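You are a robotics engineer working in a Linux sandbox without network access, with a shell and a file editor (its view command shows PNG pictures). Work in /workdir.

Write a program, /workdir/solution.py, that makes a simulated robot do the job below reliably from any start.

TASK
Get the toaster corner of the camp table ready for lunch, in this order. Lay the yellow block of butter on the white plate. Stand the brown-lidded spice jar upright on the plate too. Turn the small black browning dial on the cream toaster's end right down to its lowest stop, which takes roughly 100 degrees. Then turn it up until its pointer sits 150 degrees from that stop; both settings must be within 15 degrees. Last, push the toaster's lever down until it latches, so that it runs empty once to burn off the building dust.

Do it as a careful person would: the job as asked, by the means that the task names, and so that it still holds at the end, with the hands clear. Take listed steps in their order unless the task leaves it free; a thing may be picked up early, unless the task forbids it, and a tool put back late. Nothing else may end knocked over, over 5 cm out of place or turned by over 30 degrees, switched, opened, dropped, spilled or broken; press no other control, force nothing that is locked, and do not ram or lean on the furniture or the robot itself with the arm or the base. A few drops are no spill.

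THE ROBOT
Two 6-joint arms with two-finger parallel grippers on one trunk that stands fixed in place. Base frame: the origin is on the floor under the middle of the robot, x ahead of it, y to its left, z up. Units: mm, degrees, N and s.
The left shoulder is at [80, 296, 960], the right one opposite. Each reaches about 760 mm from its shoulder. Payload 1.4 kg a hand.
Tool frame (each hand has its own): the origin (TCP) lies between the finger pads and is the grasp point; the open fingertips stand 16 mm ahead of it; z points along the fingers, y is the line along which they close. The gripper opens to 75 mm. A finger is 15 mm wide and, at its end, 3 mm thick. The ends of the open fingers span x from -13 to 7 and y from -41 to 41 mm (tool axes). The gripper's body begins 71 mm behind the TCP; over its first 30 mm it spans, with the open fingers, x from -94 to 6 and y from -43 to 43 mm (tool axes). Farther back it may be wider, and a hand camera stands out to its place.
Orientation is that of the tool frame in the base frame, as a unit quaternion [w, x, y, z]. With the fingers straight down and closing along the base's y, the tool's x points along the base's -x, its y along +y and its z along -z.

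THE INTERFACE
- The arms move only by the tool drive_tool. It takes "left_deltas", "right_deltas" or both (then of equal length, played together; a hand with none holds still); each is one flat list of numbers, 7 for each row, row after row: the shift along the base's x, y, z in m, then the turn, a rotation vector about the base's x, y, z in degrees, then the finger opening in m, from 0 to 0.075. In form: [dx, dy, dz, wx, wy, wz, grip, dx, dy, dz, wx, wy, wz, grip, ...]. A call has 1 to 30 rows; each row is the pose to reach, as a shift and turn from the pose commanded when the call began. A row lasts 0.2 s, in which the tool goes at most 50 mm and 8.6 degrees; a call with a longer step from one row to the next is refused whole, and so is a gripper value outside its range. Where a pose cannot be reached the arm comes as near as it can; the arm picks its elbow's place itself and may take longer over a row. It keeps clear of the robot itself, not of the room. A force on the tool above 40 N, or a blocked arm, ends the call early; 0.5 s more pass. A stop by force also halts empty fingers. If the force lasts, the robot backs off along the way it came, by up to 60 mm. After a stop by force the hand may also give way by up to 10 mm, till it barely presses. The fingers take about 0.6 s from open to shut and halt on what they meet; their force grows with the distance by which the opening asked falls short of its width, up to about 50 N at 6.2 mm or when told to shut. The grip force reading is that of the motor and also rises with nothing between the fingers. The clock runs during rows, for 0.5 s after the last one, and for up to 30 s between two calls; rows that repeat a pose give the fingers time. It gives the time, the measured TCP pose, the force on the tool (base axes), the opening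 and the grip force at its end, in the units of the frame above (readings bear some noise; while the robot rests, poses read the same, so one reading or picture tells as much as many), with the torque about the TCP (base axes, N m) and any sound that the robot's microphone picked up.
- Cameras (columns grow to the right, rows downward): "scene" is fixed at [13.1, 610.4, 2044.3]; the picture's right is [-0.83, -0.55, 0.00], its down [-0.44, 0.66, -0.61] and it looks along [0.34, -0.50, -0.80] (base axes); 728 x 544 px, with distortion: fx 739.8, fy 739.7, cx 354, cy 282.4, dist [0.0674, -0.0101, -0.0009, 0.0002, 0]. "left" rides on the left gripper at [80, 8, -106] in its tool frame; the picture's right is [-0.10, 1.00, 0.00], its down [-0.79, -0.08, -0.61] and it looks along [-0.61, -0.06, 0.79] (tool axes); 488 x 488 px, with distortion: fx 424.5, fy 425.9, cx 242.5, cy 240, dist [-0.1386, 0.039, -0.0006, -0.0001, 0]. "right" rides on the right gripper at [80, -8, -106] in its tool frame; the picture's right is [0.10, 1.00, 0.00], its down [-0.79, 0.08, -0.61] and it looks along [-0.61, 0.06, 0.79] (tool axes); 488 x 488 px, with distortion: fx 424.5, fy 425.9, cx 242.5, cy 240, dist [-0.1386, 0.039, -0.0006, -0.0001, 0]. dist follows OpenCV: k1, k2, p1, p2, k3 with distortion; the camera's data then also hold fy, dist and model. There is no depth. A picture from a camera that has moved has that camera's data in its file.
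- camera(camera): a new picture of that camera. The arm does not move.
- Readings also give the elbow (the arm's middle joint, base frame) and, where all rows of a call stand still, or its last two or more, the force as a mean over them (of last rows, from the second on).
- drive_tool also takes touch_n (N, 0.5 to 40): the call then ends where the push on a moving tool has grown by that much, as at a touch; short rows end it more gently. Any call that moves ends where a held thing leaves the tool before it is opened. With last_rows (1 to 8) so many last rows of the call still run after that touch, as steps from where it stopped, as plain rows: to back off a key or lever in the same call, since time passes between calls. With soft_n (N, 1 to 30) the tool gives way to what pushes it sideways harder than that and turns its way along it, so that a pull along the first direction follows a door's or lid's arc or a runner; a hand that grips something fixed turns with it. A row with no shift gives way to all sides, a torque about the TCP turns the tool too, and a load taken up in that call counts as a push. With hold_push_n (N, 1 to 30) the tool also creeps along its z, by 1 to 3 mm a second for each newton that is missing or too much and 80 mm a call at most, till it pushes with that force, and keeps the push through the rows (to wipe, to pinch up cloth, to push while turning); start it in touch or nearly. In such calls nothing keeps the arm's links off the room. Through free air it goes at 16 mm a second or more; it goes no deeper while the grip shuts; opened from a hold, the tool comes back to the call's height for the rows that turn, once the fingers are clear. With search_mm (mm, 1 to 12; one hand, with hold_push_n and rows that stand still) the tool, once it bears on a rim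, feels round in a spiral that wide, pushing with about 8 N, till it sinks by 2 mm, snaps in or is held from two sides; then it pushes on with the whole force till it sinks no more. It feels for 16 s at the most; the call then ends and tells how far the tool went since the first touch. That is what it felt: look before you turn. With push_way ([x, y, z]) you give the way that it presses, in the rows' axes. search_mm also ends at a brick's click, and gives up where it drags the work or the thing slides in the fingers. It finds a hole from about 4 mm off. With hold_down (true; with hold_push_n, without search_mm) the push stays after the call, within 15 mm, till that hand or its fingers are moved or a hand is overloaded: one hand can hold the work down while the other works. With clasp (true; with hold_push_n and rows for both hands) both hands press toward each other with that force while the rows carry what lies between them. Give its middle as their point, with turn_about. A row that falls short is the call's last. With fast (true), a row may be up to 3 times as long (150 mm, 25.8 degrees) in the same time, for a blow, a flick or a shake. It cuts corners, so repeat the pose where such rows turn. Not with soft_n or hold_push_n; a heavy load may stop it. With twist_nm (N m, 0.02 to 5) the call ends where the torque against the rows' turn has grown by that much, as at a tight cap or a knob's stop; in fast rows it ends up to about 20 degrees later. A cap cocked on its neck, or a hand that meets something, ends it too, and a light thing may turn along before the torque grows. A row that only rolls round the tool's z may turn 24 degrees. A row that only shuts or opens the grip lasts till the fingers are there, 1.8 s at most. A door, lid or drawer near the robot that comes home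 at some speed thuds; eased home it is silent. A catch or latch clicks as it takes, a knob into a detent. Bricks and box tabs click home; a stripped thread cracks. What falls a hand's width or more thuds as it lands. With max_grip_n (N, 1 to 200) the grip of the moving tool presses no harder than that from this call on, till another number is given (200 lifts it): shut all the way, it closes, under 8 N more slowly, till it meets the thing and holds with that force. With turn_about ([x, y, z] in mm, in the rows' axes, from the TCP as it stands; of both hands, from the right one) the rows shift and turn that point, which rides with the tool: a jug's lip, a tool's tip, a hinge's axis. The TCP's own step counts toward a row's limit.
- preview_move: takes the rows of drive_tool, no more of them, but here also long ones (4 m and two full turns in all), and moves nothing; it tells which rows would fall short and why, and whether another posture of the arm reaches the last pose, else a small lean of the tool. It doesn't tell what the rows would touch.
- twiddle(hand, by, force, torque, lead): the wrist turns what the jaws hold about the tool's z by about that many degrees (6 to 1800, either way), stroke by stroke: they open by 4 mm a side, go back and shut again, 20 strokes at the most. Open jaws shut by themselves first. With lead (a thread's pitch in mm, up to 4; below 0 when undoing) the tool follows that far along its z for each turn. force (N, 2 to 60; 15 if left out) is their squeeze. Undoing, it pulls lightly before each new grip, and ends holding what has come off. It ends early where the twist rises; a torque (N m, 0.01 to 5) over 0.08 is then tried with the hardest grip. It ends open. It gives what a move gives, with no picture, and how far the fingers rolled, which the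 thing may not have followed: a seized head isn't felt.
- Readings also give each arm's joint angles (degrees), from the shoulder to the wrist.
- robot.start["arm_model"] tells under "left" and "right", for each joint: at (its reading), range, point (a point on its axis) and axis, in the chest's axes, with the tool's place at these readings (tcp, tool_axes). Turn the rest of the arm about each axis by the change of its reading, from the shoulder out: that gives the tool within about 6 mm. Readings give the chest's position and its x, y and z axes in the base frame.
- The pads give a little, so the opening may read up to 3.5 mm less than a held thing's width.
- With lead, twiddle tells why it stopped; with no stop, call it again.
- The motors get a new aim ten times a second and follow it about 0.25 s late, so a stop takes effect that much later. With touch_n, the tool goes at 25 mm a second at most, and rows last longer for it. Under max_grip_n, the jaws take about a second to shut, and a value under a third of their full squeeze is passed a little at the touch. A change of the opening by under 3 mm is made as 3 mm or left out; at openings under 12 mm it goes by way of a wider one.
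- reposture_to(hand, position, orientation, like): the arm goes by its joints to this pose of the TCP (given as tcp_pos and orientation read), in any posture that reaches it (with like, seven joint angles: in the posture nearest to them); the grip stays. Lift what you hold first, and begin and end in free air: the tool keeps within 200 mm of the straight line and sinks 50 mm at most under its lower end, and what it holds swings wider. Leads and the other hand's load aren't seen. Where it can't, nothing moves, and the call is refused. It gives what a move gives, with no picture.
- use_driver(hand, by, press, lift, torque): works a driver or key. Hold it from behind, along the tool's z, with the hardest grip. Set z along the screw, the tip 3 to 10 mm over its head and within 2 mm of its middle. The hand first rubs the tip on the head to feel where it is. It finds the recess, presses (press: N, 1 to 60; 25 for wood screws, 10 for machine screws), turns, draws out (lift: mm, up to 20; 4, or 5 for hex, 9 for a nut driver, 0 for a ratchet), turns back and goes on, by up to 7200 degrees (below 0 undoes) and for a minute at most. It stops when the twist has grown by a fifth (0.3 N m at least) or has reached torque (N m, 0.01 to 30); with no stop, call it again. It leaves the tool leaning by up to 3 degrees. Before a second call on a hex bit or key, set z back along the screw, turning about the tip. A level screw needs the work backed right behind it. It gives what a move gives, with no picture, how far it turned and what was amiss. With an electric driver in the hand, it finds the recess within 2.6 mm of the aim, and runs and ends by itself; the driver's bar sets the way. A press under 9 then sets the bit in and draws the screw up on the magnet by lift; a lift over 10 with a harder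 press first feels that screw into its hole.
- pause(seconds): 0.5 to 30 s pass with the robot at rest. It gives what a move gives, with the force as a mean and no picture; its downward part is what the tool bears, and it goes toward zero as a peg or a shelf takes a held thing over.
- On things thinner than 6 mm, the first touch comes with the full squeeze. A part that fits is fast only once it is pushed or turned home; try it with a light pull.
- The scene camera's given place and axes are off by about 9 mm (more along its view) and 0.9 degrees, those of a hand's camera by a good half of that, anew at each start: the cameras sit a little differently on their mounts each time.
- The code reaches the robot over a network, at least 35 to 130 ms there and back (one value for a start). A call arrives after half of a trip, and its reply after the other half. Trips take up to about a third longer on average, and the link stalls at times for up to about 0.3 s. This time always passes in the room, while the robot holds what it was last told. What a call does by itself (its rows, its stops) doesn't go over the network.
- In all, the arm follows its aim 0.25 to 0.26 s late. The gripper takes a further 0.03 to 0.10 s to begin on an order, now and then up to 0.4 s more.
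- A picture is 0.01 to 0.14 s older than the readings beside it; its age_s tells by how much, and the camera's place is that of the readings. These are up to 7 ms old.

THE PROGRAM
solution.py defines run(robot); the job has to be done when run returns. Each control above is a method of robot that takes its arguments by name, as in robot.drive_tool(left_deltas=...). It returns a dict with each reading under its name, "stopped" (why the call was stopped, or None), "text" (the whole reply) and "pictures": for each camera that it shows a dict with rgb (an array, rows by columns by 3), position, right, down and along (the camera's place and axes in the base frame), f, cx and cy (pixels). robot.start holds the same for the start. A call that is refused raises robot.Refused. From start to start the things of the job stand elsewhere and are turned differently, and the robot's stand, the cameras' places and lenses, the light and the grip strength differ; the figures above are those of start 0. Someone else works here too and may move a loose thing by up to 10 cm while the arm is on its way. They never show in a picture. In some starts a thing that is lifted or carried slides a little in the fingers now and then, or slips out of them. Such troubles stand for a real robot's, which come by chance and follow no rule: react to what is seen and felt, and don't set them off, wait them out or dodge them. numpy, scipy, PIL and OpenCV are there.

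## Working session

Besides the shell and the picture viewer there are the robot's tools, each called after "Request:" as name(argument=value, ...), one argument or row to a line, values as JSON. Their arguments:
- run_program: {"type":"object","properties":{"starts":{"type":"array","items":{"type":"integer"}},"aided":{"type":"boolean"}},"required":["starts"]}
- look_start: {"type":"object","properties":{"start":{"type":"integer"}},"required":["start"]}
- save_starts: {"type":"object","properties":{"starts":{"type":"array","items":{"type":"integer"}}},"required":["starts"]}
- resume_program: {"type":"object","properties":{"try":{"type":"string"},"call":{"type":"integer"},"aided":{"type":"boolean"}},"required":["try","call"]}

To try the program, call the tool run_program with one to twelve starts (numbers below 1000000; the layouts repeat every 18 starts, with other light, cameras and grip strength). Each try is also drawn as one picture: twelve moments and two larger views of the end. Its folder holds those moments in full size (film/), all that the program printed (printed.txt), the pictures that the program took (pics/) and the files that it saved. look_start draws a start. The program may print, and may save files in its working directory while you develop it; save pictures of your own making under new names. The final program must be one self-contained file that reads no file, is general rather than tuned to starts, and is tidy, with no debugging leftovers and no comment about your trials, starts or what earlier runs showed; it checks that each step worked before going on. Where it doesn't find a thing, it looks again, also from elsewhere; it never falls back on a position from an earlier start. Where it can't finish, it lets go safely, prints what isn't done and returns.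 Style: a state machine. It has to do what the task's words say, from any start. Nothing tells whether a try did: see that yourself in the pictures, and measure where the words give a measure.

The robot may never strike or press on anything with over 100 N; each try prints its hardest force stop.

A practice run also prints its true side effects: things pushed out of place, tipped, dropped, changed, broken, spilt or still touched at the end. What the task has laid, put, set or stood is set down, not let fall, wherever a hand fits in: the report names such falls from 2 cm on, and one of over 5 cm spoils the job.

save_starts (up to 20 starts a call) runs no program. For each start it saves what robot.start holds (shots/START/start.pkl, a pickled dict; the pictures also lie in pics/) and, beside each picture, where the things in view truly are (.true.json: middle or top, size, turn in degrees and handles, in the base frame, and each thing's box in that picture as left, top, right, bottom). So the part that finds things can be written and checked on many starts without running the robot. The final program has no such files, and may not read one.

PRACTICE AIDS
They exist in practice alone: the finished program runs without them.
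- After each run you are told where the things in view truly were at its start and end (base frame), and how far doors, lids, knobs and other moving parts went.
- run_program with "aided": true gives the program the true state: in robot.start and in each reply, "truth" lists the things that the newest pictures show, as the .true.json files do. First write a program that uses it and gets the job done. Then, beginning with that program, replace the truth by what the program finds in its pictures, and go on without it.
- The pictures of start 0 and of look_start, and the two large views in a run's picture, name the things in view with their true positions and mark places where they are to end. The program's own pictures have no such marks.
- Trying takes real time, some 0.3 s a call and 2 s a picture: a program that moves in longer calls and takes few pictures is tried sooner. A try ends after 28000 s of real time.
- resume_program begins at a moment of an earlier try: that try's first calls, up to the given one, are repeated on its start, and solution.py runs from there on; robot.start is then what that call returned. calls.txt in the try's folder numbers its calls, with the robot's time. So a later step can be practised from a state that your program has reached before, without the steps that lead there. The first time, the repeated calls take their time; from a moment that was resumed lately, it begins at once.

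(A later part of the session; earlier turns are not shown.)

```bash
cd /workdir && cat src/20_vision.py && cat src/40_plan.py
```

```text
# ---------------------------------------------------------------------------- seeing

ROUGHLY = (30, 30, 10, 0.7, 0.7, 15)    # how far a fit may shift and turn a thing that lies on the table


def sample(image, pixels):
    """The image's values at rows of sub-pixel places; nan outside it."""
    return cv2.remap(image, np.asarray(pixels, np.float32), None, cv2.INTER_LINEAR,
                     borderMode=cv2.BORDER_CONSTANT, borderValue=np.nan)


def camera_of(picture):
    u, _, vt = np.linalg.svd(np.c_[picture["right"], picture["down"], picture["along"]])
    return Pose(picture["position"], u @ vt)


class View:
    """One picture, seen from a camera pose and balanced on a given white or else on the table top."""

    def __init__(self, picture, camera, white=None):
        self.camera = camera
        self.focal = np.array([picture["f"], picture.get("fy", picture["f"])])
        self.centre = np.array([picture["cx"], picture["cy"]])
        self.lens = picture.get("dist", np.zeros(5))
        rgb = cv2.GaussianBlur(np.asarray(picture["rgb"], np.float32), (0, 0), 0.7)
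        self.white = self._table_colour(rgb) if white is None else white
        self.rgb = rgb / self.white
        self.hidden = np.zeros(rgb.shape[:2], np.uint8)
        self.grazing = False

    def can_place(self, thing):
        """Whether it tells where such a thing lies; a grazing view misleads about the small ones."""
        return not (self.grazing and thing.grips)

    def project(self, points):
        q = (points - self.camera.p) @ self.camera.R
        depth = np.maximum(q[..., 2], 1.0)
        x, y = q[..., 0] / depth, q[..., 1] / depth
        r2 = np.minimum(x * x + y * y, 1.5)
        k1, k2, p1, p2, k3 = self.lens
        gain = 1 + r2 * (k1 + r2 * (k2 + r2 * k3))
        return np.stack([x * gain + 2 * p1 * x * y + p2 * (r2 + 2 * x * x),
                         y * gain + 2 * p2 * x * y + p1 * (r2 + 2 * y * y)], -1) * self.focal + self.centre

    def _table_colour(self, rgb):
        spots = self.project(lattice(np.arange(380, 900, 6), np.arange(-270, 270, 6), [TABLE_Z]))
        spots = spots[((spots > 0) & (spots < np.array(rgb.shape[1::-1]) - 1)).all(1)].astype(int)
        for colours in (rgb[spots[:, 1], spots[:, 0]], rgb[::4, ::4].reshape(-1, 3)):
            pale = colours[(colours.min(1) > 0.62 * colours.max(1)) & (colours.mean(1) > 90)]
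            if len(pale) > 300:
                level = pale.mean(1, keepdims=True)
                return np.median(pale / level, axis=0) * np.median(level)
        return np.full(3, 170, np.float32)

    def hide(self, bodies):
        """Leaves what lies behind these convex bodies out of all fits."""
        for points in bodies:
            hull = cv2.convexHull(self.project(points).astype(np.int32))
            cv2.fillConvexPoly(self.hidden, hull, 1)
            cv2.polylines(self.hidden, [hull], True, 1, 5)

    @cached_property
    def colours(self):
        r, g, b = cv2.split(self.rgb)
        return {"bright": (r + g + b) / 3, "dark": -(r + g + b) / 3, "brown": 1.6 * (r - g - 0.15 * b),
                "yellow": (g - b - abs(r - g)) / (np.maximum(r, g) + 0.15)}

    def colour(self, name):
        return np.where(self.hidden, np.nan, self.colours[name]).astype(np.float32)

    def outline(self, model, pose, spacing):
        """Points along the model's silhouette, in its own frame, and their outward normals in the picture."""
        points, tangents = [], []
        for part in model.parts:
            pixels = self.project(pose(part))
            first = cv2.convexHull(pixels.astype(np.float32), returnPoints=False)[:, 0]
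            second = np.roll(first, -1)
            marks = np.r_[0, np.cumsum(norm(pixels[second] - pixels[first], axis=1) + 1e-6)]
            count = int(np.clip(marks[-1] / spacing, 16, 600 / spacing))
            places = np.interp((np.arange(count) + 0.5) * marks[-1] / count, marks, np.arange(len(marks)))
            side = places.astype(int)
            tangents.append(part[second[side]] - part[first[side]])
            points.append(part[first[side]] + tangents[-1] * (places - side)[:, None])
        points, tangents = np.vstack(points), np.vstack(tangents)
        run = self.project(pose(points + 0.01 * tangents)) - self.project(pose(points))
        return points, run[:, ::-1] * [1, -1] / (norm(run, axis=1, keepdims=True) + 1e-9)

    def search(self, model, places, turns):
        """The pose, of all places and turns, whose outline shows the most contrast."""
        image, best, best_score = self.colour(model.colour), None, 0.0
        for R in turns:
            points, normals = self.outline(model, Pose(np.median(places, axis=0), R), 8.0)
            outward = model.margin * normals @ self.camera.R.T[:2]
            inside, outside = (sample(image, self.project(places[:, None] + points @ R.T + way * outward))
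                               for way in (-1, 1))
            scores = np.nan_to_num(np.clip((inside - outside) / model.contrast, -1, 1.3)).mean(1)
            if scores.max() > best_score:
                best, best_score = Pose(places[scores.argmax()], R), scores.max()
        return best

    def edges(self, model, pose, reach):
        """Outline points in sight, their normals, and how far out the nearest clear edge lies (nan: none)."""
        points, normals = self.outline(model, pose, 3.0)
        offsets = span(reach + 2, 0.5)
        rays = self.project(pose(points))[:, None] + normals[:, None] * offsets[:, None]
        profiles = sample(self.colour(model.colour), rays)
        in_sight = np.isfinite(profiles).all(1)
        steps, offsets = (profiles[:, :-6] - profiles[:, 6:])[in_sight], offsets[3:-3]
        crests = (steps[:, 1:-1] >= np.maximum(steps[:, :-2], steps[:, 2:])) * steps[:, 1:-1]
        peak = 1 + (crests * (1 - 0.5 * (offsets[1:-1] / reach) ** 2)).argmax(1)
        before, at, after = (steps[np.arange(len(steps)), peak + k] for k in (-1, 0, 1))
        clear = (at > 0.4 * model.contrast) & (at >= before) & (at >= after)
        distance = offsets[peak] + 0.25 * (before - after) / np.minimum(before - 2 * at + after, -1e-6)
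        return points[in_sight], normals[in_sight], np.where(clear, distance, np.nan)

    def fit(self, model, prior, leeway, pull=1.5):
        """Draws the outline onto the edges; leeway is how far each of six freedoms may stray from prior."""
        scale = self.focal[0] / norm(prior.p - self.camera.p)
        stiffness, step = (1.5 / np.array(leeway, float)) ** 2, np.zeros(6)
        for reach in np.round(np.linspace(max(pull * model.margin * scale, 4), 3, 6)):
            points, normals, distance = self.edges(model, prior.nudged(step), reach)
            clear = np.isfinite(distance)
            points, normals = points[clear], normals[clear]
            targets = self.project(prior.nudged(step)(points)) + normals * distance[clear, None]
            for _ in range(3):
                trials = prior.nudged(step + 0.01 * np.eye(7, 6, -1))
                offs = ((self.project(trials(points)) - targets) * normals).sum(-1)
                slopes = (offs[1:] - offs[0]) / 0.01
                weighted = slopes / (1 + (3 * offs[0] / reach) ** 2)
                step -= np.linalg.solve(weighted @ slopes.T + np.diag(stiffness), weighted @ offs[0] + stiffness * step)
        return prior.nudged(step)

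    def match(self, model, pose):
        """The share of the outline that is in sight, and the share of that which lies on edges."""
        distance = self.edges(model, pose, 3.0)[2]
        return len(distance) / len(self.outline(model, pose, 3.0)[0]), (abs(distance) < 1.5).sum() / (len(distance) + 1)

    def confirm(self, model, rough, leeway, in_sight):
        """The model's fitted pose, or None unless enough of its outline is in sight and lies on edges."""
        wide, narrow = (self.fit(model, rough, leeway, pull) for pull in (1.5, 0.4))   # a glint can draw the wide fit
        pose = narrow if self.match(model, narrow)[1] > self.match(model, wide)[1] + 0.1 else wide
        seen, matched = self.match(model, pose)
        needed = np.interp(norm(pose.p - self.camera.p), (200, 400), model.agreement) + 0.3 * (1 - seen)
        return pose if seen >= in_sight and matched >= needed else None

    def find_near(self, model, expected, reach, leeway=ROUGHLY, yaws=(0,), depth=0.0):
        """Looks for the model near where it is expected: within reach across the view, and depth along it."""
        across = span(reach, max(0.7 * model.margin, reach / 25))
        places = expected.p + lattice(across, across, span(depth, 15)) @ self.camera.R.T
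        rough = self.search(model, places, about(Z, yaws) @ expected.R)
        return rough and self.confirm(model, rough, leeway, 0.35)

    def find_among(self, places, thing, leeway=ROUGHLY):
        """Looks for a thing at all these places; its pose is as the fit gives it, not set on the table."""
        if thing.grips:
            tint = cv2.dilate(np.nan_to_num(self.colour(thing.model.colour), nan=1.0), np.ones((7, 7)))
            places = places[sample(tint, self.project(places + thing.model.middle)[None])[0] > thing.model.contrast]
        rough = self.search(thing.model, places, about(Z, thing.yaws)) if len(places) else None
        if rough and thing is FALLEN_JAR:
            rough, leeway = self.turned_to_body(rough), (*leeway[:5], 2)
        return rough and self.confirm(thing.model, rough, leeway, 0.7 if thing in JARS else 0.45)

    def tie(self, model, pose):
        """Moves the camera until it sees the model at this pose, and tells whether it does."""
        for reach in (70, 15):
            seen = self.find_near(model, pose, reach, (40, 40, 25, 4, 4, 1))
            if seen is None:
                return False
            self.camera = pose * seen.inverse() * self.camera
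        return True

    def turned_to_body(self, pose):
        """The fallen jar's pose turned about its lid until its glass body covers the most edges."""
        edges = cv2.morphologyEx(self.colours["bright"], cv2.MORPH_GRADIENT, np.ones((3, 3)))
        edges = cv2.morphologyEx(np.where(self.hidden, 0, edges.clip(0, 0.18)), cv2.MORPH_CLOSE, np.ones((5, 5)))
        edges = cv2.GaussianBlur(edges, (0, 0), 3 * self.focal[0] / norm(pose.p - self.camera.p))
        body = LYING(drum(2, [(height, 17) for height in range(2, 80, 6)], count=8))
        poses = Pose(pose.p, about(Z, np.arange(0, 360, 2)))
        return poses[np.nan_to_num(sample(edges, self.project(poses(body)))).mean(1).argmax()]

    def slid_to(self, height, model, pose):
        """The pose moved along the line of sight until it stands upright at this height."""
        ray = pose([model.middle])[0] - self.camera.p
        middle = self.camera.p + ray * (height + model.middle[2] - self.camera.p[2]) / ray[2]
        upright = about(Z, pose.yaw)
        return Pose(middle - upright @ model.middle, upright)

    def pointer(self, toaster):
        """The angle of the dial's white mark, clockwise from the top as seen from outside, or None."""
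        angles = np.arange(0, 360, 2.0)
        mark = lattice([-DIAL_DEPTH], (-0.5, 0, 0.5), np.arange(4.0, 9.0, 0.5))
        spots = (toaster * DIAL * Pose(R=about(X, angles)))(mark)
        levels = np.nan_to_num(sample(self.colour("bright"), self.project(spots))).mean(1)
        floor = np.median(levels)
        if levels.max() - floor < 0.15:
            return None
        near = abs(wrap(angles - angles[levels.argmax()])) < 25
        weights = near * np.maximum(levels - (levels.max() + floor) / 2, 0)
        return bearing(weights @ about(Z, angles)[..., 0])


# ---------------------------------------------------------------------------- planning

HOVER = 75.0            # how far back from a grip the hand stops to look
CARRY_HEIGHT = 42.0     # of a thing's foot above the table, to cross the plate's rim
TIP_GAP = 1.5           # between the fingertips and the case, at the dial
DIAL_OPENING = 38.0
LEVER_SPOT = np.array([-14.5, 30.0, 162.0])     # where the lever is pressed
BUTTER_OFFSET = 28.0    # from the middle of the plate, to leave room for the jar


def without(world, thing):
    return {other: pose for other, pose in world.items() if other is not thing}


@dataclass
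class Transfer:
    """Which arm takes a thing where, with what grip (the hand's pose in the thing's frame)."""
    arm: Arm
    thing: Thing
    grip: Pose
    goal: Pose
    rating: float               # the least room on the way, or reach to spare
    sequel: "Transfer" = None   # the second leg of a relay


def rating_of(plan):
    return plan.rating if plan else 0.0


def squared(thing, grips):
    """The grips once the closing fingers have turned a long thing square to themselves."""
    skew = 0.0 if thing is JAR else wrap(bearing(grips.R[..., 1]) - 90, 180)
    return Pose(grips.p, about(Z, -skew) @ grips.R)


def raised(thing, poses, height):
    """The poses with the thing's lowest point at this height above the table."""
    return poses.shifted((TABLE_Z + height - poses(thing.skin)[..., 2:].min(-2)) * Z)


def resting(plate, thing, pose):
    """The pose tilted about the thing's seen part, and raised or lowered, until it rests on the table or the plate."""
    pivot = pose([thing.model.middle])[0]
    poses = Pose(pivot, turn(lattice(span(24, 2), span(24, 2), [0]))) * pose.shifted(-pivot)
    points = poses(thing.skin)
    ground = TABLE_Z + np.interp(norm(points[..., :2] - plate.p[:2], axis=-1), *PLATE_PROFILE)
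    lifts = (ground - points[..., 2]).max(-1)
    lowest = (points[..., 2].mean(-1) + lifts).argmin()
    return poses[lowest].shifted(lifts[lowest] * Z)


def edge_risk(world, poses):
    """How much too near the table's front edge these places are for a thing that may topple."""
    return np.maximum(TABLE_EDGE + 150 - (world[TABLE].inverse() * poses).p[..., 0], 0)


def carry_way(arm, world, thing, grip, start, goal):
    """The best way for a held thing: its rating, a part that skims the table, and a raised part up to the goal."""
    rest = without(world, thing)

    def rate(way):
        room = distance_to(without(rest, TABLE), way(thing.skin)).min(-1)
        return np.minimum(arm.rate(way * grip, rest, thing.width), 1.5 * room)

    across = np.cross(Z, goal.p - start.p) / max(norm(goal.p - start.p), 1.0)
    best = -np.inf, None, None
    for aside in (0, 45, -45, 90, -90, 140, -140):
        way = line(start, start, start.nudged(start.step_to(goal) / 2).shifted(aside * across), goal, pace=25.0)
        low = raised(thing, way, thing.skim)
        room = np.minimum.accumulate(rate(low))
        count = (room > np.clip(room[0] - 2, 0, ROOM_GOOD + 4)).sum()
        gate = max(count - 1, 0)
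        floor = 0.0 if count else start(thing.skin)[:, 2].min() - TABLE_Z
        for height in (thing.skim, CARRY_HEIGHT, 70.0, 130.0):
            high = raised(thing, way[gate:], max(height, floor))
            rating = min(rate(high).min(), room[gate] if count else np.inf)
            rating -= 0.02 * abs(aside) + max(0.02 * height, 0.2 * (height - CARRY_HEIGHT))
            if thing is JAR and height > thing.skim:
                rating -= 0.06 * edge_risk(world, high[0])
            if rating > best[0]:
                best = rating, low[:count], high
            if rating > ROOM_GOOD:
                break
        if best[0] > ROOM_ENOUGH - 4:
            break
    return best


def rate_holds(arm, world, poses, grips):
    """For each pose of a thing and each grip, the room that the arm has on its way in."""
    hands = poses[..., None] * grips
    rating = arm.rate(hands, world)
    for back in np.linspace(0, HOVER, 4)[1:]:
        usable = rating > 0
        rating[usable] = np.minimum(rating[usable], arm.rate(hands[usable].backed(back), world, doubt=back / 15))
    return rating


def rate_transfer(plan, world):
    """The least room that a transfer and its sequel leave, from the way in to the way out."""
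    arm, thing, start = plan.arm, plan.thing, world[plan.thing]
    hold = squared(thing, plan.grip)
    rating = min(rate_holds(arm, world, start, plan.grip[None])[0],
                 rate_holds(arm, without(world, thing), plan.goal, hold[None])[0],
                 carry_way(arm, world, thing, hold, start * plan.grip * hold.inverse(), plan.goal)[0] + 4)
    return min(rating, rate_transfer(plan.sequel, {**world, thing: plan.goal})) if plan.sequel else rating


def plan_transfer(arms, world, thing, all_grips, goals, merits, plan_sequel=None):
    """The transfer to one of the goals that leaves the most room, or None; merits rank the goals."""
    if not len(merits):
        return None
    start, options = world[thing], []
    merits = merits - 0.03 * norm(start.step_to(goals)[:, 3:], axis=1)
    for arm in arms:
        pick = rate_holds(arm, world, start, all_grips)
        grips, pick = all_grips[pick > 0], pick[pick > 0]
        if len(pick):
            holds = squared(thing, grips)
            place = rate_holds(arm, without(world, thing), goals, holds)
            rating = np.minimum(pick, place)
            strays = norm(grips.p - thing.grips.p.min(0) * Z, axis=1) + 0.4 * norm(grips.step_to(holds), axis=1)
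            bonus = 0.1 * (pick + place) - 0.5 * strays - 3 * grips.R[:, 2, 2] + merits[:, None]
            for k, g in enumerate(np.where(rating > 0, rating + bonus, -np.inf).argmax(1)):
                if rating[k, g] > 0:
                    options.append((Transfer(arm, thing, grips[g], goals[k], rating[k, g]), bonus[k, g]))
    best, best_score = None, -np.inf
    for plan, bonus in sorted(options, key=lambda option: -option[0].rating - option[1])[:30]:
        needed = max(best_score - bonus, 0)
        if plan.rating > needed:
            plan.rating = rate_transfer(plan, world)
        if plan.rating > needed and plan_sequel:
            plan.sequel = plan_sequel({**world, thing: plan.goal})
            plan.rating = min(plan.rating, rating_of(plan.sequel))
        if plan.rating > needed:
            best, best_score = plan, plan.rating + bonus
            if plan.sequel and plan.rating > ROOM_GOOD + 2:
                break
    return best


def table_goals(world, thing, posture=Pose()):
    """Free poses for a thing on the table, and their merits."""
    x, y, yaw = lattice((-225, -180, -135, -90), range(-190, 111, 50), range(0, 360, 20)).T
    spots = world[TABLE] * Pose(np.c_[x, y, 0 * x], about(Z, yaw)) * posture
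    outlines = spots(thing.skin) * [1, 1, 0] + (TABLE_Z + 24) * Z
    spots = spots[distance_to(without(world, thing), outlines).min(-1) > 20]
    ways = norm(spots.p - world[thing].p, axis=1) + 2 * norm(spots.p - world[PLATE].p, axis=1)
    return spots, -0.015 * ways - (0.0 if thing is BUTTER else 0.06) * edge_risk(world, spots)


def proper_goals(world, thing):
    """Poses where a thing belongs, and their merits: in the plate's well, or for the fallen jar upright."""
    well = world[PLATE].p + WELL_HEIGHT * Z
    if thing is FALLEN_JAR:
        return table_goals(world, thing, LYING.inverse())
    if thing is JAR:
        return Pose(roomiest_spot(world)[0], about(Z, np.arange(0, 360, 15))), np.zeros(24)
    yaw, side = lattice(range(0, 360, 10), (-1, 1)).T
    turns = about(Z, yaw)
    away = side[:, None] * turns[..., 1]
    to_jar = world[JAR].p - well
    return Pose(well + BUTTER_OFFSET * away, turns), -4 * away @ to_jar / max(norm(to_jar), 1.0)


def plan_route(arms, world, thing, goals, merits):
    """A transfer to one of the goals, or to a spot on the table from where it goes on with more room, or None."""
    rest, grips = without(world, thing), thing.grips
    direct = plan_transfer(arms, world, thing, grips, goals, merits)
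    if rating_of(direct) > ROOM_GOOD:
        return direct
    spots, nearness = table_goals(world, thing)
    places = np.array([rate_holds(arm, rest, goals, squared(thing, grips)) for arm in arms])
    onward = np.max([np.minimum(rate_holds(arm, rest, spots, grips), place.max(0)).max(1)
                     for arm, place in zip(arms, places)], axis=0)
    needed = rating_of(direct) + 3
    good, within = onward > needed, places.max((0, 2)) > needed
    for first_grips in filter(None, (grips, thing.spare_grips)):
        relay = plan_transfer(arms, world, thing, first_grips, spots[good], (0.7 * onward + nearness)[good],
                              lambda world: plan_transfer(arms, world, thing, grips, goals[within], merits[within]))
        if max(rating_of(relay), rating_of(direct)) > 3:
            break
    return relay if rating_of(relay) > needed or not direct else direct


def plan_next(arms, world, thing):
    """The next transfer that gets a thing toward where it belongs, or None. It may take the jar out of the way."""
    goals = proper_goals(world, thing)
    plan = plan_route(arms, world, thing, *goals)
    if thing is not BUTTER or rating_of(plan) > ROOM_GOOD:
        return plan
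    needed = rating_of(plan) + 3
    unhindered = plan_route(arms, without(world, JAR), thing, *goals)
    if rating_of(unhindered) < needed:
        return plan
    spots, nearness = table_goals(world, JAR)
    ratings = {place: rate_transfer(unhindered, {**world, JAR: Pose(place)}) for place in set(map(tuple, spots.p))}
    rating = np.array([ratings[tuple(place)] for place in spots.p])
    clearing = plan_transfer(arms, world, JAR, JAR.grips, spots[rating > needed], (rating + nearness)[rating > needed])
    return clearing if rating_of(clearing) > needed else plan


def plan_look(arms, world, point):
    """An arm and a pose of its hand from which its camera looks down on a point."""
    heading, pitch = lattice(span(60, 15), range(45, 80, 10)).T
    hands = Pose(point, pointing(heading, pitch)) * Pose((35, 0, -150))
    ratings = np.array([arm.rate(hands, world) for arm in arms])
    which, best = np.unravel_index((ratings + 0.2 * pitch - 0.03 * abs(heading - 20)).argmax(), ratings.shape)
    return arms[which], hands[best]


def roomiest_spot(world):
    """The place in the plate's well that is farthest from the rim and, more so, from the butter, and how far."""
    offsets = lattice(span(56, 4), span(56, 4), [0])
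    spots = world[PLATE].p + WELL_HEIGHT * Z + offsets
    free = np.minimum(distance_to({BUTTER: world[BUTTER]}, spots + 15 * Z) - 9, WELL_RADIUS - norm(offsets, axis=1))
    return spots[free.argmax()], free.max()


def dial_hold(toaster, tilt, swing):
    """The hand at the dial, tilted off its axis and swung about it, the fingertips just short of the case."""
    R = pointing(0, tilt)
    hold = Pose((-TIP_GAP, 0, -4) - R @ FINGERTIP[2], R)
    return toaster * DIAL * Pose(R=about(X, swing)) * hold


def plan_strokes(arms, world):
    """The arm, the tilt and the range of swings that turn the dial farthest in one stroke, or None."""
    toaster, swings = world[TOASTER], span(90, 2.5)
    best, best_score = None, 0.0
    for arm, tilt, room in product(arms, range(20, 48, 2), (2, 4, 6, 8, 11)):
        hands = dial_hold(toaster, tilt, swings)
        free = np.minimum(arm.rate(hands, world, DIAL_OPENING, tips=False), arm.solve(hands)[1] / 2) > room
        for run in np.split(swings[free], np.flatnonzero(np.diff(swings[free]) > 3) + 1):
            score = np.interp(np.ptp(run), (12, 24, 45), (0, 20, 27)) + room - 0.1 * tilt if len(run) > 5 else 0.0
            if score > best_score:
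                best, best_score = (arm, tilt, run[0], run[-1]), score
    return best


def plan_push(arms, world):
    """The arm, its pose for a look at the toaster's end and that with its fingertips on the lever, or None."""
    toaster = world[TOASTER]
    heading, pitch = lattice(span(40, 5), np.arange(5, 41, 2.5)).T
    R = pointing(heading, pitch)
    hands = toaster * Pose(LEVER_SPOT - R @ FINGERTIP[0], R)
    forearm = WRIST_TO_TCP.shifted(WRIST_LINK * Z)
    looks = hands.shifted(8 * Z) * forearm.inverse() * Pose(R=about(Y, 20.0)) * forearm
    ways = hands[:, None].shifted(np.outer(np.linspace(-LEVER_TRAVEL, 8, 5), Z))
    ratings = np.array([np.minimum(arm.rate(ways, without(world, LEVER), 0.0, tips=False).min(1),
                                   arm.rate(looks, world, doubt=5.0)) for arm in arms])
    which, best = np.unravel_index((ratings - 0.1 * abs(heading) + 0.2 * pitch).argmax(), ratings.shape)
    return (arms[which], looks[best], hands[best]) if ratings[which, best] > 0 else None
```

```bash
cd /workdir && cat dev/rec.py && cat dev/x_grip.py && cat dev/x_slip.py && cat dev/build.sh && cut -c1-220 runs/037_start1002/notes.txt | tail -120
```

```text
# ======================================================================= practice recorder
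import pickle, time, traceback
np.set_printoptions(precision=1, suppress=True, linewidth=200)
LOG, NOTES = [], []
def note(*a): NOTES.append(f"[{len(LOG)}] " + " ".join(str(x) for x in a))
class Rec:
    def __init__(s, robot):
        s._r = robot; s.start = robot.start; s.Refused = robot.Refused
        if "left" not in (s.start.get("pictures") or {}) or "left_opening" not in s.start:
            s.start = dict(robot.pause(seconds=0.5)); s.start["pictures"] = {h: robot.camera(camera=h)["pictures"][h] for h in SIDES}
    def __getattr__(s, name):
        f = getattr(s._r, name)
        def call(**kw):
            r = f(**kw); LOG.append(dict(call=name, kw=kw, reply=r)); return r
        return call
def _wrap(cls, name, after=None, before=None):
    f = getattr(cls, name)
    def g(self, *a, **k):
        pre = before(self, *a, **k) if before else None
        try: r = f(self, *a, **k)
        except Trouble as t:
            note("TROUBLE in", name, t); raise
        if after: after(self, r, pre, *a, **k)
        return r
    setattr(cls, name, g)
def _follow(s, r, pre, path, *a, **k):
    q = np.atleast_2d(path)[-1]; off = forward(s.side, q).step_to(s.read); h = s.name; R = s.reply
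    LOG[-1].update(arm=h, want=q, aim=s.aim, slack=s.slack, error=s.error.copy())
    snd = [l for l in R["text"].split("\n") if "sound" in l.lower() or "click" in l.lower() or "thud" in l.lower()]
    note(f" {h[0]} t{R['time']:.0f} n{len(np.atleast_2d(path))} at", s.pose.p.round(), "off", off, "dq", q - pre, "strain", s.strain, "F", np.round(R[h + "_wrist_force"]), "gap", s.gap, R[h + "_finger_force"], *snd)
_wrap(Arm, "follow", _follow, lambda s, *a, **k: s.joints)
def _view(s, r, pre):
    LOG[-1].update(arm=s.name, camera=(r.camera.p, r.camera.R), gap=s.gap)
    if pre is None and s.mount is not None: note("  mount", s.name, s.given_mount.step_to(s.mount))
_wrap(Arm, "view", _view, lambda s: s.mount)
_wrap(Arm, "correct", lambda s, r, pre, *a: note("  correct", s.name, "by", s.error - pre, "error", s.error), lambda s, *a: s.error.copy())
def _locate(s, r, pre, model, *a, **k):
    if LOG: LOG[-1].setdefault("fits", []).append((model.parts, model.colour, model.contrast, r and (r.p, r.R), (s.camera.p, s.camera.R), s.hidden)); LOG[-1]['white'] = s.white
    note("  locate", model.colour, len(model.parts), r and (r.p.round(1), round(float(r.yaw), 1), np.round(s.match(model, r), 2).tolist()))
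_wrap(View, "confirm", _locate)
_wrap(View, "pointer", lambda s, r, pre, *a: note("  pointer", r))
for _s in State:
    if hasattr(Job, _s.name.lower()): _wrap(Job, _s.name.lower(), before=lambda s, n=_s.name: note("==", n, *(() if n != "PICK" else (s.transfer.thing.name, s.transfer.arm.name, round(s.transfer.rating), "goal", s.transfer.goal.p))))
def _held(arm, tag):
    arm.view(); LOG[-1].update(held=tag, hand=(arm.pose.p, arm.pose.R), grip=(JOB.transfer.grip.p, JOB.transfer.grip.R), thing=JOB.transfer.thing.name)
    T = LOG[-1]["reply"].get("truth") or []
    if isinstance(T, dict): T = T.get("things") or sum((v if isinstance(v, list) else v.get("things", []) for v in T.values()), [])
    for t in T:
        if t["name"] == {"butter": "butter", "jar": "lid", "fallen jar": "lid"}[JOB.transfer.thing.name]:
            note("  HELD", tag, t["name"], "centre-tcp", np.array(t["centre"]) - arm.pose.p, "tilt", t["tilt"], "foot", t["foot_top_z"], "box", t.get("box"), "gap", arm.gap)
_wrap(Job, 'set_down', before=lambda s: _held(s.arm, "carried"))
_wrap(Job, 'carry', before=lambda s: _held(s.arm, "lifted"))
_wrap(Job, 'lower', lambda s, *a, **k: _held(s.arm, "lowered"))
_wrap(Arm, 'set_fingers', lambda s, r, pre, opening, squeeze=200, **k: opening == 0 and squeeze in (BUTTER.squeeze, JAR.squeeze) and _held(s, "gripped"))
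def run(robot):
    global JOB
    job = JOB = Job(Rec(robot))
    try: globals().get("experiment", Job.run)(job)
    except Exception: print(traceback.format_exc()); note(traceback.format_exc())
    finally:
        open("notes.txt", "w").write("\n".join(NOTES) + "\n"); pickle.dump(LOG, open("log.pkl", "wb")); pickle.dump(job.robot.start, open("start.pkl", "wb"))
import numpy as np
H="right"
def run(robot):
    t=[robot.start["time"]]
    def go(tag,ops,**k):
        r=robot.drive_tool(**{H+"_deltas":[v for o in ops for v in (0,0,0,0,0,0,o/1000)]},**k)
        s=f"{r[H+'_opening']:.1f}/{r[H+'_finger_force']:.1f}({r['time']-t[0]:.1f}s)"; t[0]=r["time"]; return s
    for lim in (200,5):
      for ask in (53.5,53,52.5,52,51.5):
        out=[]
        for _ in range(2):
            out.append(go("",[66,60,56.6,ask,ask,ask],max_grip_n=lim)+" "+go("",[ask]*3)); go("",[70]*2)
        print("lim",lim,"ask",ask,*out,sep="  ")
    for lim in (2,3,4,5,3):
        out=[]
        for _ in range(5):
            out.append(go("",[0]*8,max_grip_n=lim)+" "+go("",[0]*3)); go("",[75]*2,max_grip_n=200)
        print("lim",lim,*out,sep="  ")


def truth_of(reply, name):
    return next((t for t in reply.get("truth") or [] if t["name"] == name), None)
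_carry = Job.carry
def _slip_carry(job):
    t = job.transfer; arm = t.arm
    if DROPS.get(t.thing) and t.goal.p[2] > 883:
        where = DROPS[t.thing].pop(0)
        _, low, high = carry_way(arm, job.world, t.thing, t.grip, arm.pose * t.grip.inverse(), t.goal)
        if len(low.p) > 1: arm.glide(*low[1:] * t.grip)
        arm.glide(*high[:max(1, int(where * len(high.p)))] * t.grip)
        print("DROP", t.thing.name, where); note("DROP", t.thing.name, where)
        arm.set_fingers(t.thing.width + 8); arm.set_fingers(0.0, t.thing.squeeze - 0.1); job.check_hold()
        if job.has_slid():
            print("slid"); t.goal = raised(t.thing, arm.pose * t.grip.inverse(), 0.0); return State.SET_DOWN
    return _carry(job)
Job.carry = _slip_carry
_choose = Job.choose
def _choose2(job):
    job.scene(); r = LOG[-1]["reply"]; P = truth_of(r, "dinner plate"); out = []
    for th, n in ((BUTTER, "butter"), (JAR, "lid"), (FALLEN_JAR, "lid")):
        T = truth_of(r, n)
        if th in job.world and T and P:
            w = job.world[th]
            out.append(f"{th.name} rel plate {(w([th.model.middle])[0] - job.world[PLATE].p - 12 * Z).round()} true {np.array(T['centre']) - P['centre']} yaw {w.yaw:.0f}/{T['yaw']} tilt {np.degrees(np.arccos(min(w.R[2, 2], 1))):.0f}/{T['tilt']}")
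    print("   ", " | ".join(out))
    s = _choose(job)
    if s is State.PICK: t = job.transfer; print("    plan", t.thing.name, t.arm.name, round(t.rating), "grip", t.grip.p, (t.goal.p - job.world[PLATE].p).round())
    return s if s is State.PICK else State.END
Job.choose = _choose2
def experiment(job):
    global DROPS
    rng = np.random.default_rng(int(abs(job.robot.start["left_tcp_pos"][0] * 10)) + SEED)
    DROPS = {BUTTER: [round(rng.uniform(0.2, 0.9), 2)], JAR: [round(rng.uniform(0.3, 1), 2), 0.0]}
    job.run()
SEED = 0
#!/bin/sh
cd /workdir; cat src/*.py $@ > solution.py; python3 -c "import ast;ast.parse(open('solution.py').read())"
[29]   locate bright 1 (array([546.2, 234.8, 888.2]), -0.4, [0.45, 0.99])
[29]   locate brown 1 (array([ 480.4, -143.8,  889.4]), -1.7, [1.0, 0.97])
[30] == CARRY
[31]  l t67 n2 at [462.  41. 925.] off [ 0.8  0.8 -2.8  0.3  0.2  0.2] dq [-2.5  0.1 -3.   2.3  1.   2.2] strain [ 0.1 -0.8 -1.3 -0.3 -0.3  0.1] F [-2.  2. -5.] gap 52.4 5.6
[32]   locate bright 1 None
[32]   locate brown 1 (array([ 480.7, -143.4,  888.7]), -1.9, [1.0, 0.97])
[33]  l t69 n3 at [462.  40. 954.] off [-0.  -0.8  3.9 -0.1 -0.5 -0.1] dq [ 0.1 -0.5 -4.6  4.9 -0.2 -0.1] strain [-0.  -0.4 -1.1 -0.5 -0.4  0.2] F [ 0.  0. -5.] gap 52.4 5.3
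[34]  l t69 n1 at [462.  41. 954.] off [ 0.6  0.9  4.6 -0.  -0.3  0.2] dq [-0.1  0.5 -0.   0.1 -0.1  0.1] strain [ 0.1 -0.2 -0.5 -1.1 -0.5  0.1] F [-6.  2. -4.] gap 52.4 5.7
[35]  l t70 n1 at [461.  39. 945.] off [-0.7 -1.3 -4.7  0.  -0.1 -0.2] dq [ 0.1  0.1  0.8 -0.8 -0.1 -0.1] strain [-0.1 -0.1 -1.7  0.2 -0.6  0.1] F [2. 1. 0.] gap 52.4 5.4
[36]  l t71 n1 at [462.  41. 951.] off [ 0.1  0.9  1.  -0.1  0.3  0. ] dq [-0.2  0.1 -1.2  1.2 -0.1 -0. ] strain [ 0.  -0.2 -1.3 -0.4 -0.4  0.2] F [-5.  1. -4.] gap 52.4 5.5
[38]  l t76 n24 at [561. 269. 930.] off [ 1.8 -1.1 -2.3 -0.1  0.6 -0.1] dq [-25.9   0.8   3.2  -9.9  14.2  24. ] strain [-0.1 -1.  -0.2 -1.2 -0.3  0.1] F [-0. -1. -2.] gap 52.4 5.6
[39]   locate bright 1 (array([545.8, 234.2, 889.5]), -1.3, [0.8, 0.99])
[39]   locate brown 1 (array([ 480.4, -143.9,  889.7]), 2.0, [1.0, 0.97])
[40] == SET_DOWN
[41]  l t78 n2 at [560. 271. 922.] off [ 1.3  0.9 -0.4  0.   0.1 -0.1] dq [-0.1 -0.7  3.  -2.8  0.2 -0.1] strain [ 0.1 -1.2  0.  -1.4 -0.2  0.3] F [ 6.  1. -1.] gap 52.4 5.6
[42]  l t78 n2 at [559. 268. 914.] off [-0.1 -1.4 -1.  -0.2 -0.1  0.2] dq [ 0.1 -0.2  2.1 -2.   0.1  0.2] strain [-0.1 -1.  -0.5 -0.8 -0.2 -0.1] F [ 7. -1. -1.] gap 52.4 5.4
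[43]  l t80 n2 at [561. 271. 911.] off [ 2.3  0.9  4.4 -0.2 -0.7  0.2] dq [-0.1  0.4  1.  -1.2  0.  -0.4] strain [ 0.1 -0.7 -0.2 -0.7 -0.1 -0.2] F [-6. -1.  0.] gap 52.4 5.9
[44]  l t80 n2 at [561. 269. 910.] off [ 2.1 -1.1  7.3 -0.1 -0.8 -0.1] dq [ 0.2  0.4  0.8 -0.5  0.1 -0.1] strain [-0.  -0.2  0.3 -0.9 -0.  -0.3] F [3. 0. 4.] gap 52.4 5.7
[46]  l t82 n2 at [562. 269. 909.] off [ 1.2 -0.3 -1.4 -0.  -0.2  0. ] dq [0. 0. 0. 0. 0. 0.] strain [-0.  -0.3  0.2 -0.5  0.  -0.3] F [1. 0. 2.] gap 75.0 0.1
[47]  l t84 n9 at [522. 284. 975.] off [ 1.5  0.3  0.5  0.1 -0.3 -0. ] dq [ -1.8 -10.1   0.3  11.1  -0.8  -1.6] strain [ 0.  -0.4  0.3 -0.3 -0.  -0.2] F [ 0. -1. -3.] gap 75.0 0.1
[47] == PARK
[49]  l t93 n39 at [169. 311. 989.] off [-1.6  1.4 -0.2  0.1 -0.9  0. ] dq [ -0.2 -66.4  52.3  27.2  11.7  12.8] strain [ 0.6  0.9 -0.2 -0.2  0.   0.4] F [0. 2. 2.] gap 75.0 0.1
[49] == SURVEY
[50]   locate dark 3 (array([712.1,  34.1, 879.3]), 0.1, [1.0, 0.97])
[50]   locate bright 1 (array([545.7, 234.2, 889.6]), -0.7, [1.0, 0.99])
[50]   locate yellow 1 (array([550.3, 266.3, 891.8]), 160.3, [1.0, 0.98])
[51]   locate brown 1 (array([ 480.7, -143.4,  888.7]), 3.8, [1.0, 0.95])
[51] == CHOOSE
[51] == PICK jar left 25 goal [537.3 203.6 886. ]
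[54]  l t110 n72 at [ 416. -132.  969.] off [-3.8 -5.7 -6.2  0.   0.4 -0.5] dq [ 59.1  78.1 -57.3 -49.9  38.8  35.9] strain [-0.   0.   0.2 -0.1  0.2  0. ] F [-2.  5. -1.] gap 75.0 0.0
[55]   locate brown 1 (array([ 486. , -139.5,  884.2]), 3.9, [1.0, 0.79])
[55]   correct left by [-2.3  0.6 -3.8  0.2  0.3 -0. ] error [-8.3 10.5 -2.5  3.2 -3.1 -3. ]
[56]  l t111 n2 at [ 429. -127.  970.] off [ 0.8  1.2 -0.8  0.2  0.  -0.1] dq [-1.5  0.8 -1.8 -0.5 -0.4 -1.4] strain [ 0.1  0.1 -0.1 -0.   0.2  0.2] F [-3.  6. -1.] gap 75.0 0.1
[57]  l t113 n4 at [ 457. -134.  952.] off [-1.  -0.5 -0.5  0.  -0.3  0.1] dq [-2.3  5.9 -6.  -1.3 -1.7 -1.8] strain [-0.1  0.2 -0.5  0.4 -0.2  0.1] F [-5.  8. -2.] gap 75.0 0.1
[58]   locate brown 1 (array([ 484.1, -135.6,  878.4]), 3.9, [1.0, 0.72])
[58]   correct left by [-0.4 -3.3  1.7  0.2  0.3 -0. ] error [-8.7  7.2 -0.8  3.4 -2.8 -3. ]
[59]  l t114 n4 at [ 485. -137.  939.] off [ 1.5  1.2  0.7 -0.   0.3  0.3] dq [-2.4  4.9 -4.6 -1.7 -1.9 -1.9] strain [ 0.1  0.1  0.1 -0.5 -0.1 -0.2] F [-6.  6. -1.] gap 75.0 0.2
[60]  l t118 n8 at [ 487. -139.  940.] off [ 2.1 -2.1  1.4 -0.5 -0.4 -0.3] dq [0. 0. 0. 0. 0. 0.] strain [ 0.2 -0.1  0.3  0.3  0.2  0.1] F [-1.  2.  1.] gap 42.3 25.8
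[63]  l t119 n3 at [ 485. -138.  941.] off [-0.8  1.8 -4.4  0.7  0.5 -0. ] dq [ 0.  -0.1 -1.   1.1  0.   0. ] strain [ 0.1 -0.1 -0.1 -0.1  0.2  0.1] F [-2.  4. -1.] gap 42.3 26.2
[64]   locate bright 1 (array([545.7, 234. , 889.8]), -1.1, [1.0, 0.99])
[64]   locate yellow 1 (array([549.7, 265.2, 892.9]), 159.9, [1.0, 0.98])
[65] == CARRY
[66]  l t124 n20 at [548.  71. 939.] off [-2.3  0.1 -6.1  0.2  0.9 -0.5] dq [-18.5 -13.9  21.   -1.6   5.2   6.2] strain [ 0.1 -0.2 -0.9 -0.1  0.7  0.3] F [ 6. -6.  0.] gap 42.3 26.2
[67]   locate bright 1 (array([545.8, 234.2, 888.7]), -0.6, [0.4, 0.98])
[67]   locate yellow 1 None
[68] TROUBLE in follow the left arm was stopped: stopped in row 4 (left hand): the held thing left the tool; the commanded pose is now the measured one
[68] TROUBLE in carry the left arm was stopped: stopped in row 4 (left hand): the held thing left the tool; the commanded pose is now the measured one
[68] TROUBLE in carry the left arm was stopped: stopped in row 4 (left hand): the held thing left the tool; the commanded pose is now the measured one
[68] == RECOVER
[69] == CARRY
[70]  l t127 n5 at [584.  44. 968.] off [ 7.   2.1 22.6 -0.8 -3.3  1.5] dq [ -0.6   5.5  -0.5 -11.8  -7.1  -8.6] strain [ 0.   1.1  1.2  0.8 -1.8 -0.1] F [-9.  7.  1.] gap 37.2 21.9
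[71]   locate bright 1 None
[71]   locate yellow 1 None
[72]  l t129 n3 at [583.  41. 967.] off [ 5.4 -1.1 21.7 -0.8 -3.1  0.6] dq [ 0.1  1.2  1.   1.  -1.8 -0. ] strain [-0.1  2.3  1.9  2.  -3.1  0.3] F [-0.  1.  8.] gap 37.2 21.7
[73]  l t130 n3 at [585.  43. 965.] off [ 8.   1.  20.2 -1.2 -3.2  0.7] dq [-0.1  1.3  0.7  1.2 -1.3  0.4] strain [ 0.2  3.5  2.4  4.  -3.9  0.8] F [-3.  2. 10.] gap 37.2 21.5
[74]  l t131 n3 at [584.  41. 964.] off [ 7.2 -0.7 19.3 -1.1 -3.1  0.5] dq [ 0.3  1.1  0.5  1.9 -0.8  0.4] strain [ 0.3  4.5  2.7  6.  -4.7  1.3] F [ 0.  1. 14.] gap 37.2 21.4
[75]  l t132 n3 at [585.  41. 963.] off [ 7.5 -0.8 18.4 -1.  -3.   0.3] dq [ 0.1  1.1  0.4  2.1 -0.8  0.5] strain [ 0.4  5.5  3.3  7.9 -5.4  1.9] F [-3.  4. 14.] gap 37.2 21.1
[77] == SET_DOWN
[78]  l t133 n2 at [589.  42. 962.] off [ 4.7  1.3  6.4 -0.8 -1.3  0.5] dq [-0.   0.3  1.3 -1.5 -0.   0. ] strain [ 0.7  5.6  3.5  8.9 -5.6  1.8] F [ 1.  1. 18.] gap 37.0 20.7
[79] TROUBLE in follow the left arm was stopped: stopped in row 3 (left hand): the arm was blocked; the commanded pose is now the measured one
[79] TROUBLE in lower the left arm was stopped: stopped in row 3 (left hand): the arm was blocked; the commanded pose is now the measured one
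[79] TROUBLE in set_down the left arm was stopped: stopped in row 3 (left hand): the arm was blocked; the commanded pose is now the measured one
[79] TROUBLE in set_down the left arm was stopped: stopped in row 3 (left hand): the arm was blocked; the commanded pose is now the measured one
[79] == RECOVER
[80] == CARRY
[81]  l t136 n4 at [627.  36. 967.] off [ 5.3 -5.3 21.7 -1.6 -3.1  0. ] dq [ -2.3  11.6 -18.5  11.5  -4.   -1.2] strain [-0.3  1.2  0.5  1.  -0.1 -0.1] F [-10.   5.   2.] gap 37.0 25.7
[82]   locate bright 1 None
[82]   locate yellow 1 None
[83]  l t138 n3 at [628.  36. 965.] off [ 5.5 -5.3 20.5 -1.5 -2.9 -0.2] dq [-0.3  1.1  0.7  1.8 -0.4  0. ] strain [-0.4  2.1  1.5  2.5 -0.2  0.1] F [-8.  4.  6.] gap 37.0 25.3
[84]  l t139 n3 at [629.  37. 965.] off [ 7.3 -5.1 19.6 -1.8 -3.2  0.2] dq [-0.2  0.9  0.9  1.5 -0.1  0.2] strain [-0.6  2.7  2.6  4.4 -0.4 -0. ] F [-3.  0. 10.] gap 37.0 25.3
[85] TROUBLE in follow the left arm was stopped: stopped in row 3 (left hand): the arm was blocked; the commanded pose is now the measured one
[85] TROUBLE in carry the left arm was stopped: stopped in row 3 (left hand): the arm was blocked; the commanded pose is now the measured one
[85] TROUBLE in carry the left arm was stopped: stopped in row 3 (left hand): the arm was blocked; the commanded pose is now the measured one
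[85] == RECOVER
[86] == CARRY
[87]  l t142 n3 at [632.  36. 967.] off [10.2 -5.5 21.9 -1.7 -3.7  0.2] dq [-0.2  1.1  0.9  2.2 -0.7 -0.2] strain [-0.1  0.4  1.7  1.6 -0.4  0.3] F [-8.  3.  2.] gap 37.0 25.4
[88]   locate bright 1 None
[88]   locate yellow 1 None
[89]  l t143 n3 at [631.  36. 966.] off [ 9.  -5.3 21.5 -2.1 -4.   0.1] dq [-0.1  0.1  2.1  1.9 -0.5  0.2] strain [-0.2  1.4  1.9  5.  -0.7  0.4] F [ 8. -6.  9.] gap 37.0 25.6
[90]  l t144 n3 at [630.  38. 965.] off [ 8.3 -3.9 19.9 -2.5 -3.6  0.2] dq [-0.1  1.   0.2  3.4 -0.3  0.1] strain [-0.   2.5  1.7  8.3 -0.6  0.1] F [ 0. -2.  8.] gap 37.0 25.4
[91] TROUBLE in follow the left arm was stopped: stopped in row 3 (left hand): the arm was blocked; the commanded pose is now the measured one
[91] TROUBLE in carry the left arm was stopped: stopped in row 3 (left hand): the arm was blocked; the commanded pose is now the measured one
[91] TROUBLE in carry the left arm was stopped: stopped in row 3 (left hand): the arm was blocked; the commanded pose is now the measured one
[91] == RECOVER
[92] == CARRY
[93]  l t147 n3 at [632.  39. 967.] off [ 9.7 -3.2 22.  -1.7 -3.9  0.2] dq [-0.   0.9  1.   2.4 -0.5 -0.4] strain [ 0.   0.9  0.4  2.8 -0.4  0.5] F [-9.  6.  1.] gap 37.0 25.3
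[94]   locate bright 1 None
[94]   locate yellow 1 None
[95]  l t149 n3 at [631.  36. 966.] off [ 8.6 -5.4 21.  -1.8 -3.7  0. ] dq [ 0.1  0.8  0.8  2.8 -0.5  0.4] strain [-0.1  1.7  1.1  5.6 -0.8  0.7] F [ 5. -2.  7.] gap 37.0 25.3
[96] TROUBLE in follow the left arm was stopped: stopped in row 3 (left hand): the arm was blocked; the commanded pose is now the measured one
[96] TROUBLE in carry the left arm was stopped: stopped in row 3 (left hand): the arm was blocked; the commanded pose is now the measured one
[96] TROUBLE in carry the left arm was stopped: stopped in row 3 (left hand): the arm was blocked; the commanded pose is now the measured one
[96] == RECOVER
[97] == CARRY
[98]  l t152 n3 at [633.  38. 967.] off [11.3 -4.  22.5 -1.9 -4.1  0.2] dq [ 0.   1.   0.9  2.5 -0.9 -0.5] strain [ 0.1  0.8  0.8  2.8 -0.3  0.4] F [-3.  2.  1.] gap 37.0 25.4
[99]   locate bright 1 None
[99]   locate yellow 1 None
[100]  l t153 n3 at [632.  37. 966.] off [ 9.8 -4.8 21.4 -2.  -4.1  0.2] dq [ 0.1  0.5  1.1  3.  -0.4  0.4] strain [ 0.1  1.6  1.2  6.2 -0.7  0.6] F [ 9. -6. 10.] gap 37.0 25.5
[101]  l t154 n3 at [630.  38. 965.] off [ 8.3 -3.7 19.7 -2.1 -3.6  0.5] dq [-0.   0.8  0.4  3.4 -0.4  0.2] strain [ 0.1  2.5  1.5  9.  -1.1  0.3] F [ 7. -4. 10.] gap 37.0 25.8
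[102]  l t155 n3 at [628.  38. 964.] off [ 6.2 -3.5 18.6 -1.6 -2.8  0.3] dq [ 0.   0.9  0.3  2.8 -0.4 -0.3] strain [ 0.1  3.2  2.5 10.4 -1.5  0.1] F [ 7. -4. 12.] gap 37.0 25.8
[103] TROUBLE in follow the left arm was stopped: stopped in row 2 (left hand): the arm was blocked; the commanded pose is now the measured one
[103] TROUBLE in carry the left arm was stopped: stopped in row 2 (left hand): the arm was blocked; the commanded pose is now the measured one
[103] TROUBLE in carry the left arm was stopped: stopped in row 2 (left hand): the arm was blocked; the commanded pose is now the measured one
[103] == RECOVER
[104] == CARRY
[105]  l t158 n3 at [633.  38. 967.] off [10.4 -3.3 21.9 -1.7 -3.9  0.2] dq [ 0.   1.1  0.7  2.3 -0.9 -0.4] strain [ 0.1  0.7  0.9  1.7 -0.3  0.4] F [-10.   8.   1.] gap 37.0 25.2
[106]   locate bright 1 None
[106]   locate yellow 1 None
[107]  l t159 n3 at [632.  38. 966.] off [ 9.7 -4.2 20.6 -1.7 -3.6  0.1] dq [ 0.1  0.6  1.1  2.7 -0.4  0.4] strain [ 0.2  1.2  2.2  4.1 -0.6  0.7] F [ 4. -2.  8.] gap 37.0 25.2
[108] TROUBLE in follow the left arm was stopped: stopped in row 3 (left hand): the arm was blocked; the commanded pose is now the measured one
[108] TROUBLE in carry the left arm was stopped: stopped in row 3 (left hand): the arm was blocked; the commanded pose is now the measured one
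[108] TROUBLE in carry the left arm was stopped: stopped in row 3 (left hand): the arm was blocked; the commanded pose is now the measured one
[108] == GIVE_UP
[109]  l t162 n2 at [636.  36. 968.] off [ 4.3 -1.4  6.3 -0.6 -1.4  0.1] dq [-0.   0.1  1.6 -1.6  0.  -0. ] strain [ 0.  -0.1  0.5  1.1 -0.1  0.2] F [ 7. -5.  5.] gap 37.0 25.2
[110]  l t163 n3 at [634.  35. 968.] off [ 2.5 -2.1  7.4 -0.9 -1.2 -0.1] dq [ 0.  -0.1  0.8  0.9 -0.1  0.2] strain [0.  0.2 0.8 2.  0.  0.2] F [ 1. -0.  0.] gap 37.0 25.2
[111] == RECOVER
[112]  l t164 n2 at [627.  38. 958.] off [ -6.9   2.6 -10.2   1.3   2.7  -0.5] dq [0. 0. 0. 0. 0. 0.] strain [ 0.   0.2  0.5 -0.5  0.5  0.2] F [ 2. -0.  1.] gap 75.0 0.0
[113]  l t167 n10 at [558.  32. 992.] off [ -2.4  -1.1 -10.    0.7   1.8  -0.8] dq [  4.7 -15.   14.9   1.8   3.8   3.3] strain [ 0.  -0.8  0.3 -1.2  0.9  0.1] F [ 4. -1. -0.] gap 75.0 0.0
[113] == PARK
[116]  l t182 n65 at [168. 310. 982.] off [ 0.   2.5 -4.8  0.9 -1.1  0.1] dq [-36.  -74.7  55.8  53.8 -34.1 -29.5] strain [-0.1  0.6 -1.4  0.4 -0.   0.2] F [ 1. -1.  2.] gap 75.0 0.0
```

```bash
cd /workdir && python3 - <<'E'
import pickle, numpy as np, cv2
L=pickle.load(open('runs/037_start1002/log.pkl','rb'))
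ims=[]
for i,e in enumerate(L,1):
    if i in range(60,90) and e['call']=='camera':
        for k,p in e['reply']['pictures'].items():
            if k=='left' and len(ims)<6:
                im=np.ascontiguousarray(p['rgb'][...,::-1]); cv2.putText(im,f"{i} {e.get('held','')}",(5,25),0,0.8,(0,0,255),2); ims.append(im)
print(len(ims))
cv2.imwrite('/tmp/o.png',np.vstack([np.hstack(ims[:3]),np.hstack(ims[3:6])]))
print(L[67]['reply']['text'])
print(L[67]['kw'])
E
```

```text
6
time: 125.6
left_tcp_pos: [556.9, 63.8, 973.8]
left_orientation: [0.463, -0.142, 0.873, 0.056]
left_wrist_force: [0.4, 0.3, -0.1]
left_ft_torque: [-0.01, -0.01, 0.01]
left_opening: 37.2
left_finger_force: 22.0
left_joint angles: [34.4, 34.4, 0.0, 73.7, 29.1, 129.6, 36.9]
left_elbow: [200.1, 203.9, 1177.8]
right_tcp_pos: [173.7, -302.0, 986.9]
right_orientation: [0.14, 0.004, 0.99, -0.005]
right_wrist_force: [0.1, 0.5, 0.0]
right_ft_torque: [0.01, -0.01, 0.01]
right_opening: 75.0
right_finger_force: 0.0
right_joint angles: [-0.1, -40.9, 0.0, 128.4, 76.3, 90.6, 0.2]
right_elbow: [-92.9, -300.0, 1160.0]
left joints allow a turn about the tool's z of: [160.0, -80.0]
chest position: [-0.0, 0.0, 959.9]
chest axes: [[1.0, 0.0, 0.0], [0.0, 1.0, 0.0], [0.0, 0.0, 1.0]]
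stopped in row 4 (left hand): the held thing left the tool; the commanded pose is now the measured one
{'left_deltas': [0.001156629003333137, -0.0007113957877768087, 0.013351348755458617, -0.13785963010832303, -0.31283424353694583, 0.07694046420253359, 0.0, 0.0012790492566248303, -0.0007197497106862372, 0.022000936904660307, -0.18578752832239825, -0.49335224339012046, 0.15385052592413648, 0.0, 0.0013985563620406082, -0.0007265201691789969, 0.030645557601698216, -0.23377223077532402, -0.67384933228438, 0.23073311011292288, 0.0, 0.0015151061043791288, -0.0007316399481113933, 0.03928495433140574, -0.2818138470666616, -0.8543253966479485, 0.307591140252108, 0.0, 0.0016286266467884615, -0.0007350228337295164, 0.047918846057253404, -0.3299124693171457, -1.034780327205198, 0.38442753819078473, 0.0]}
```

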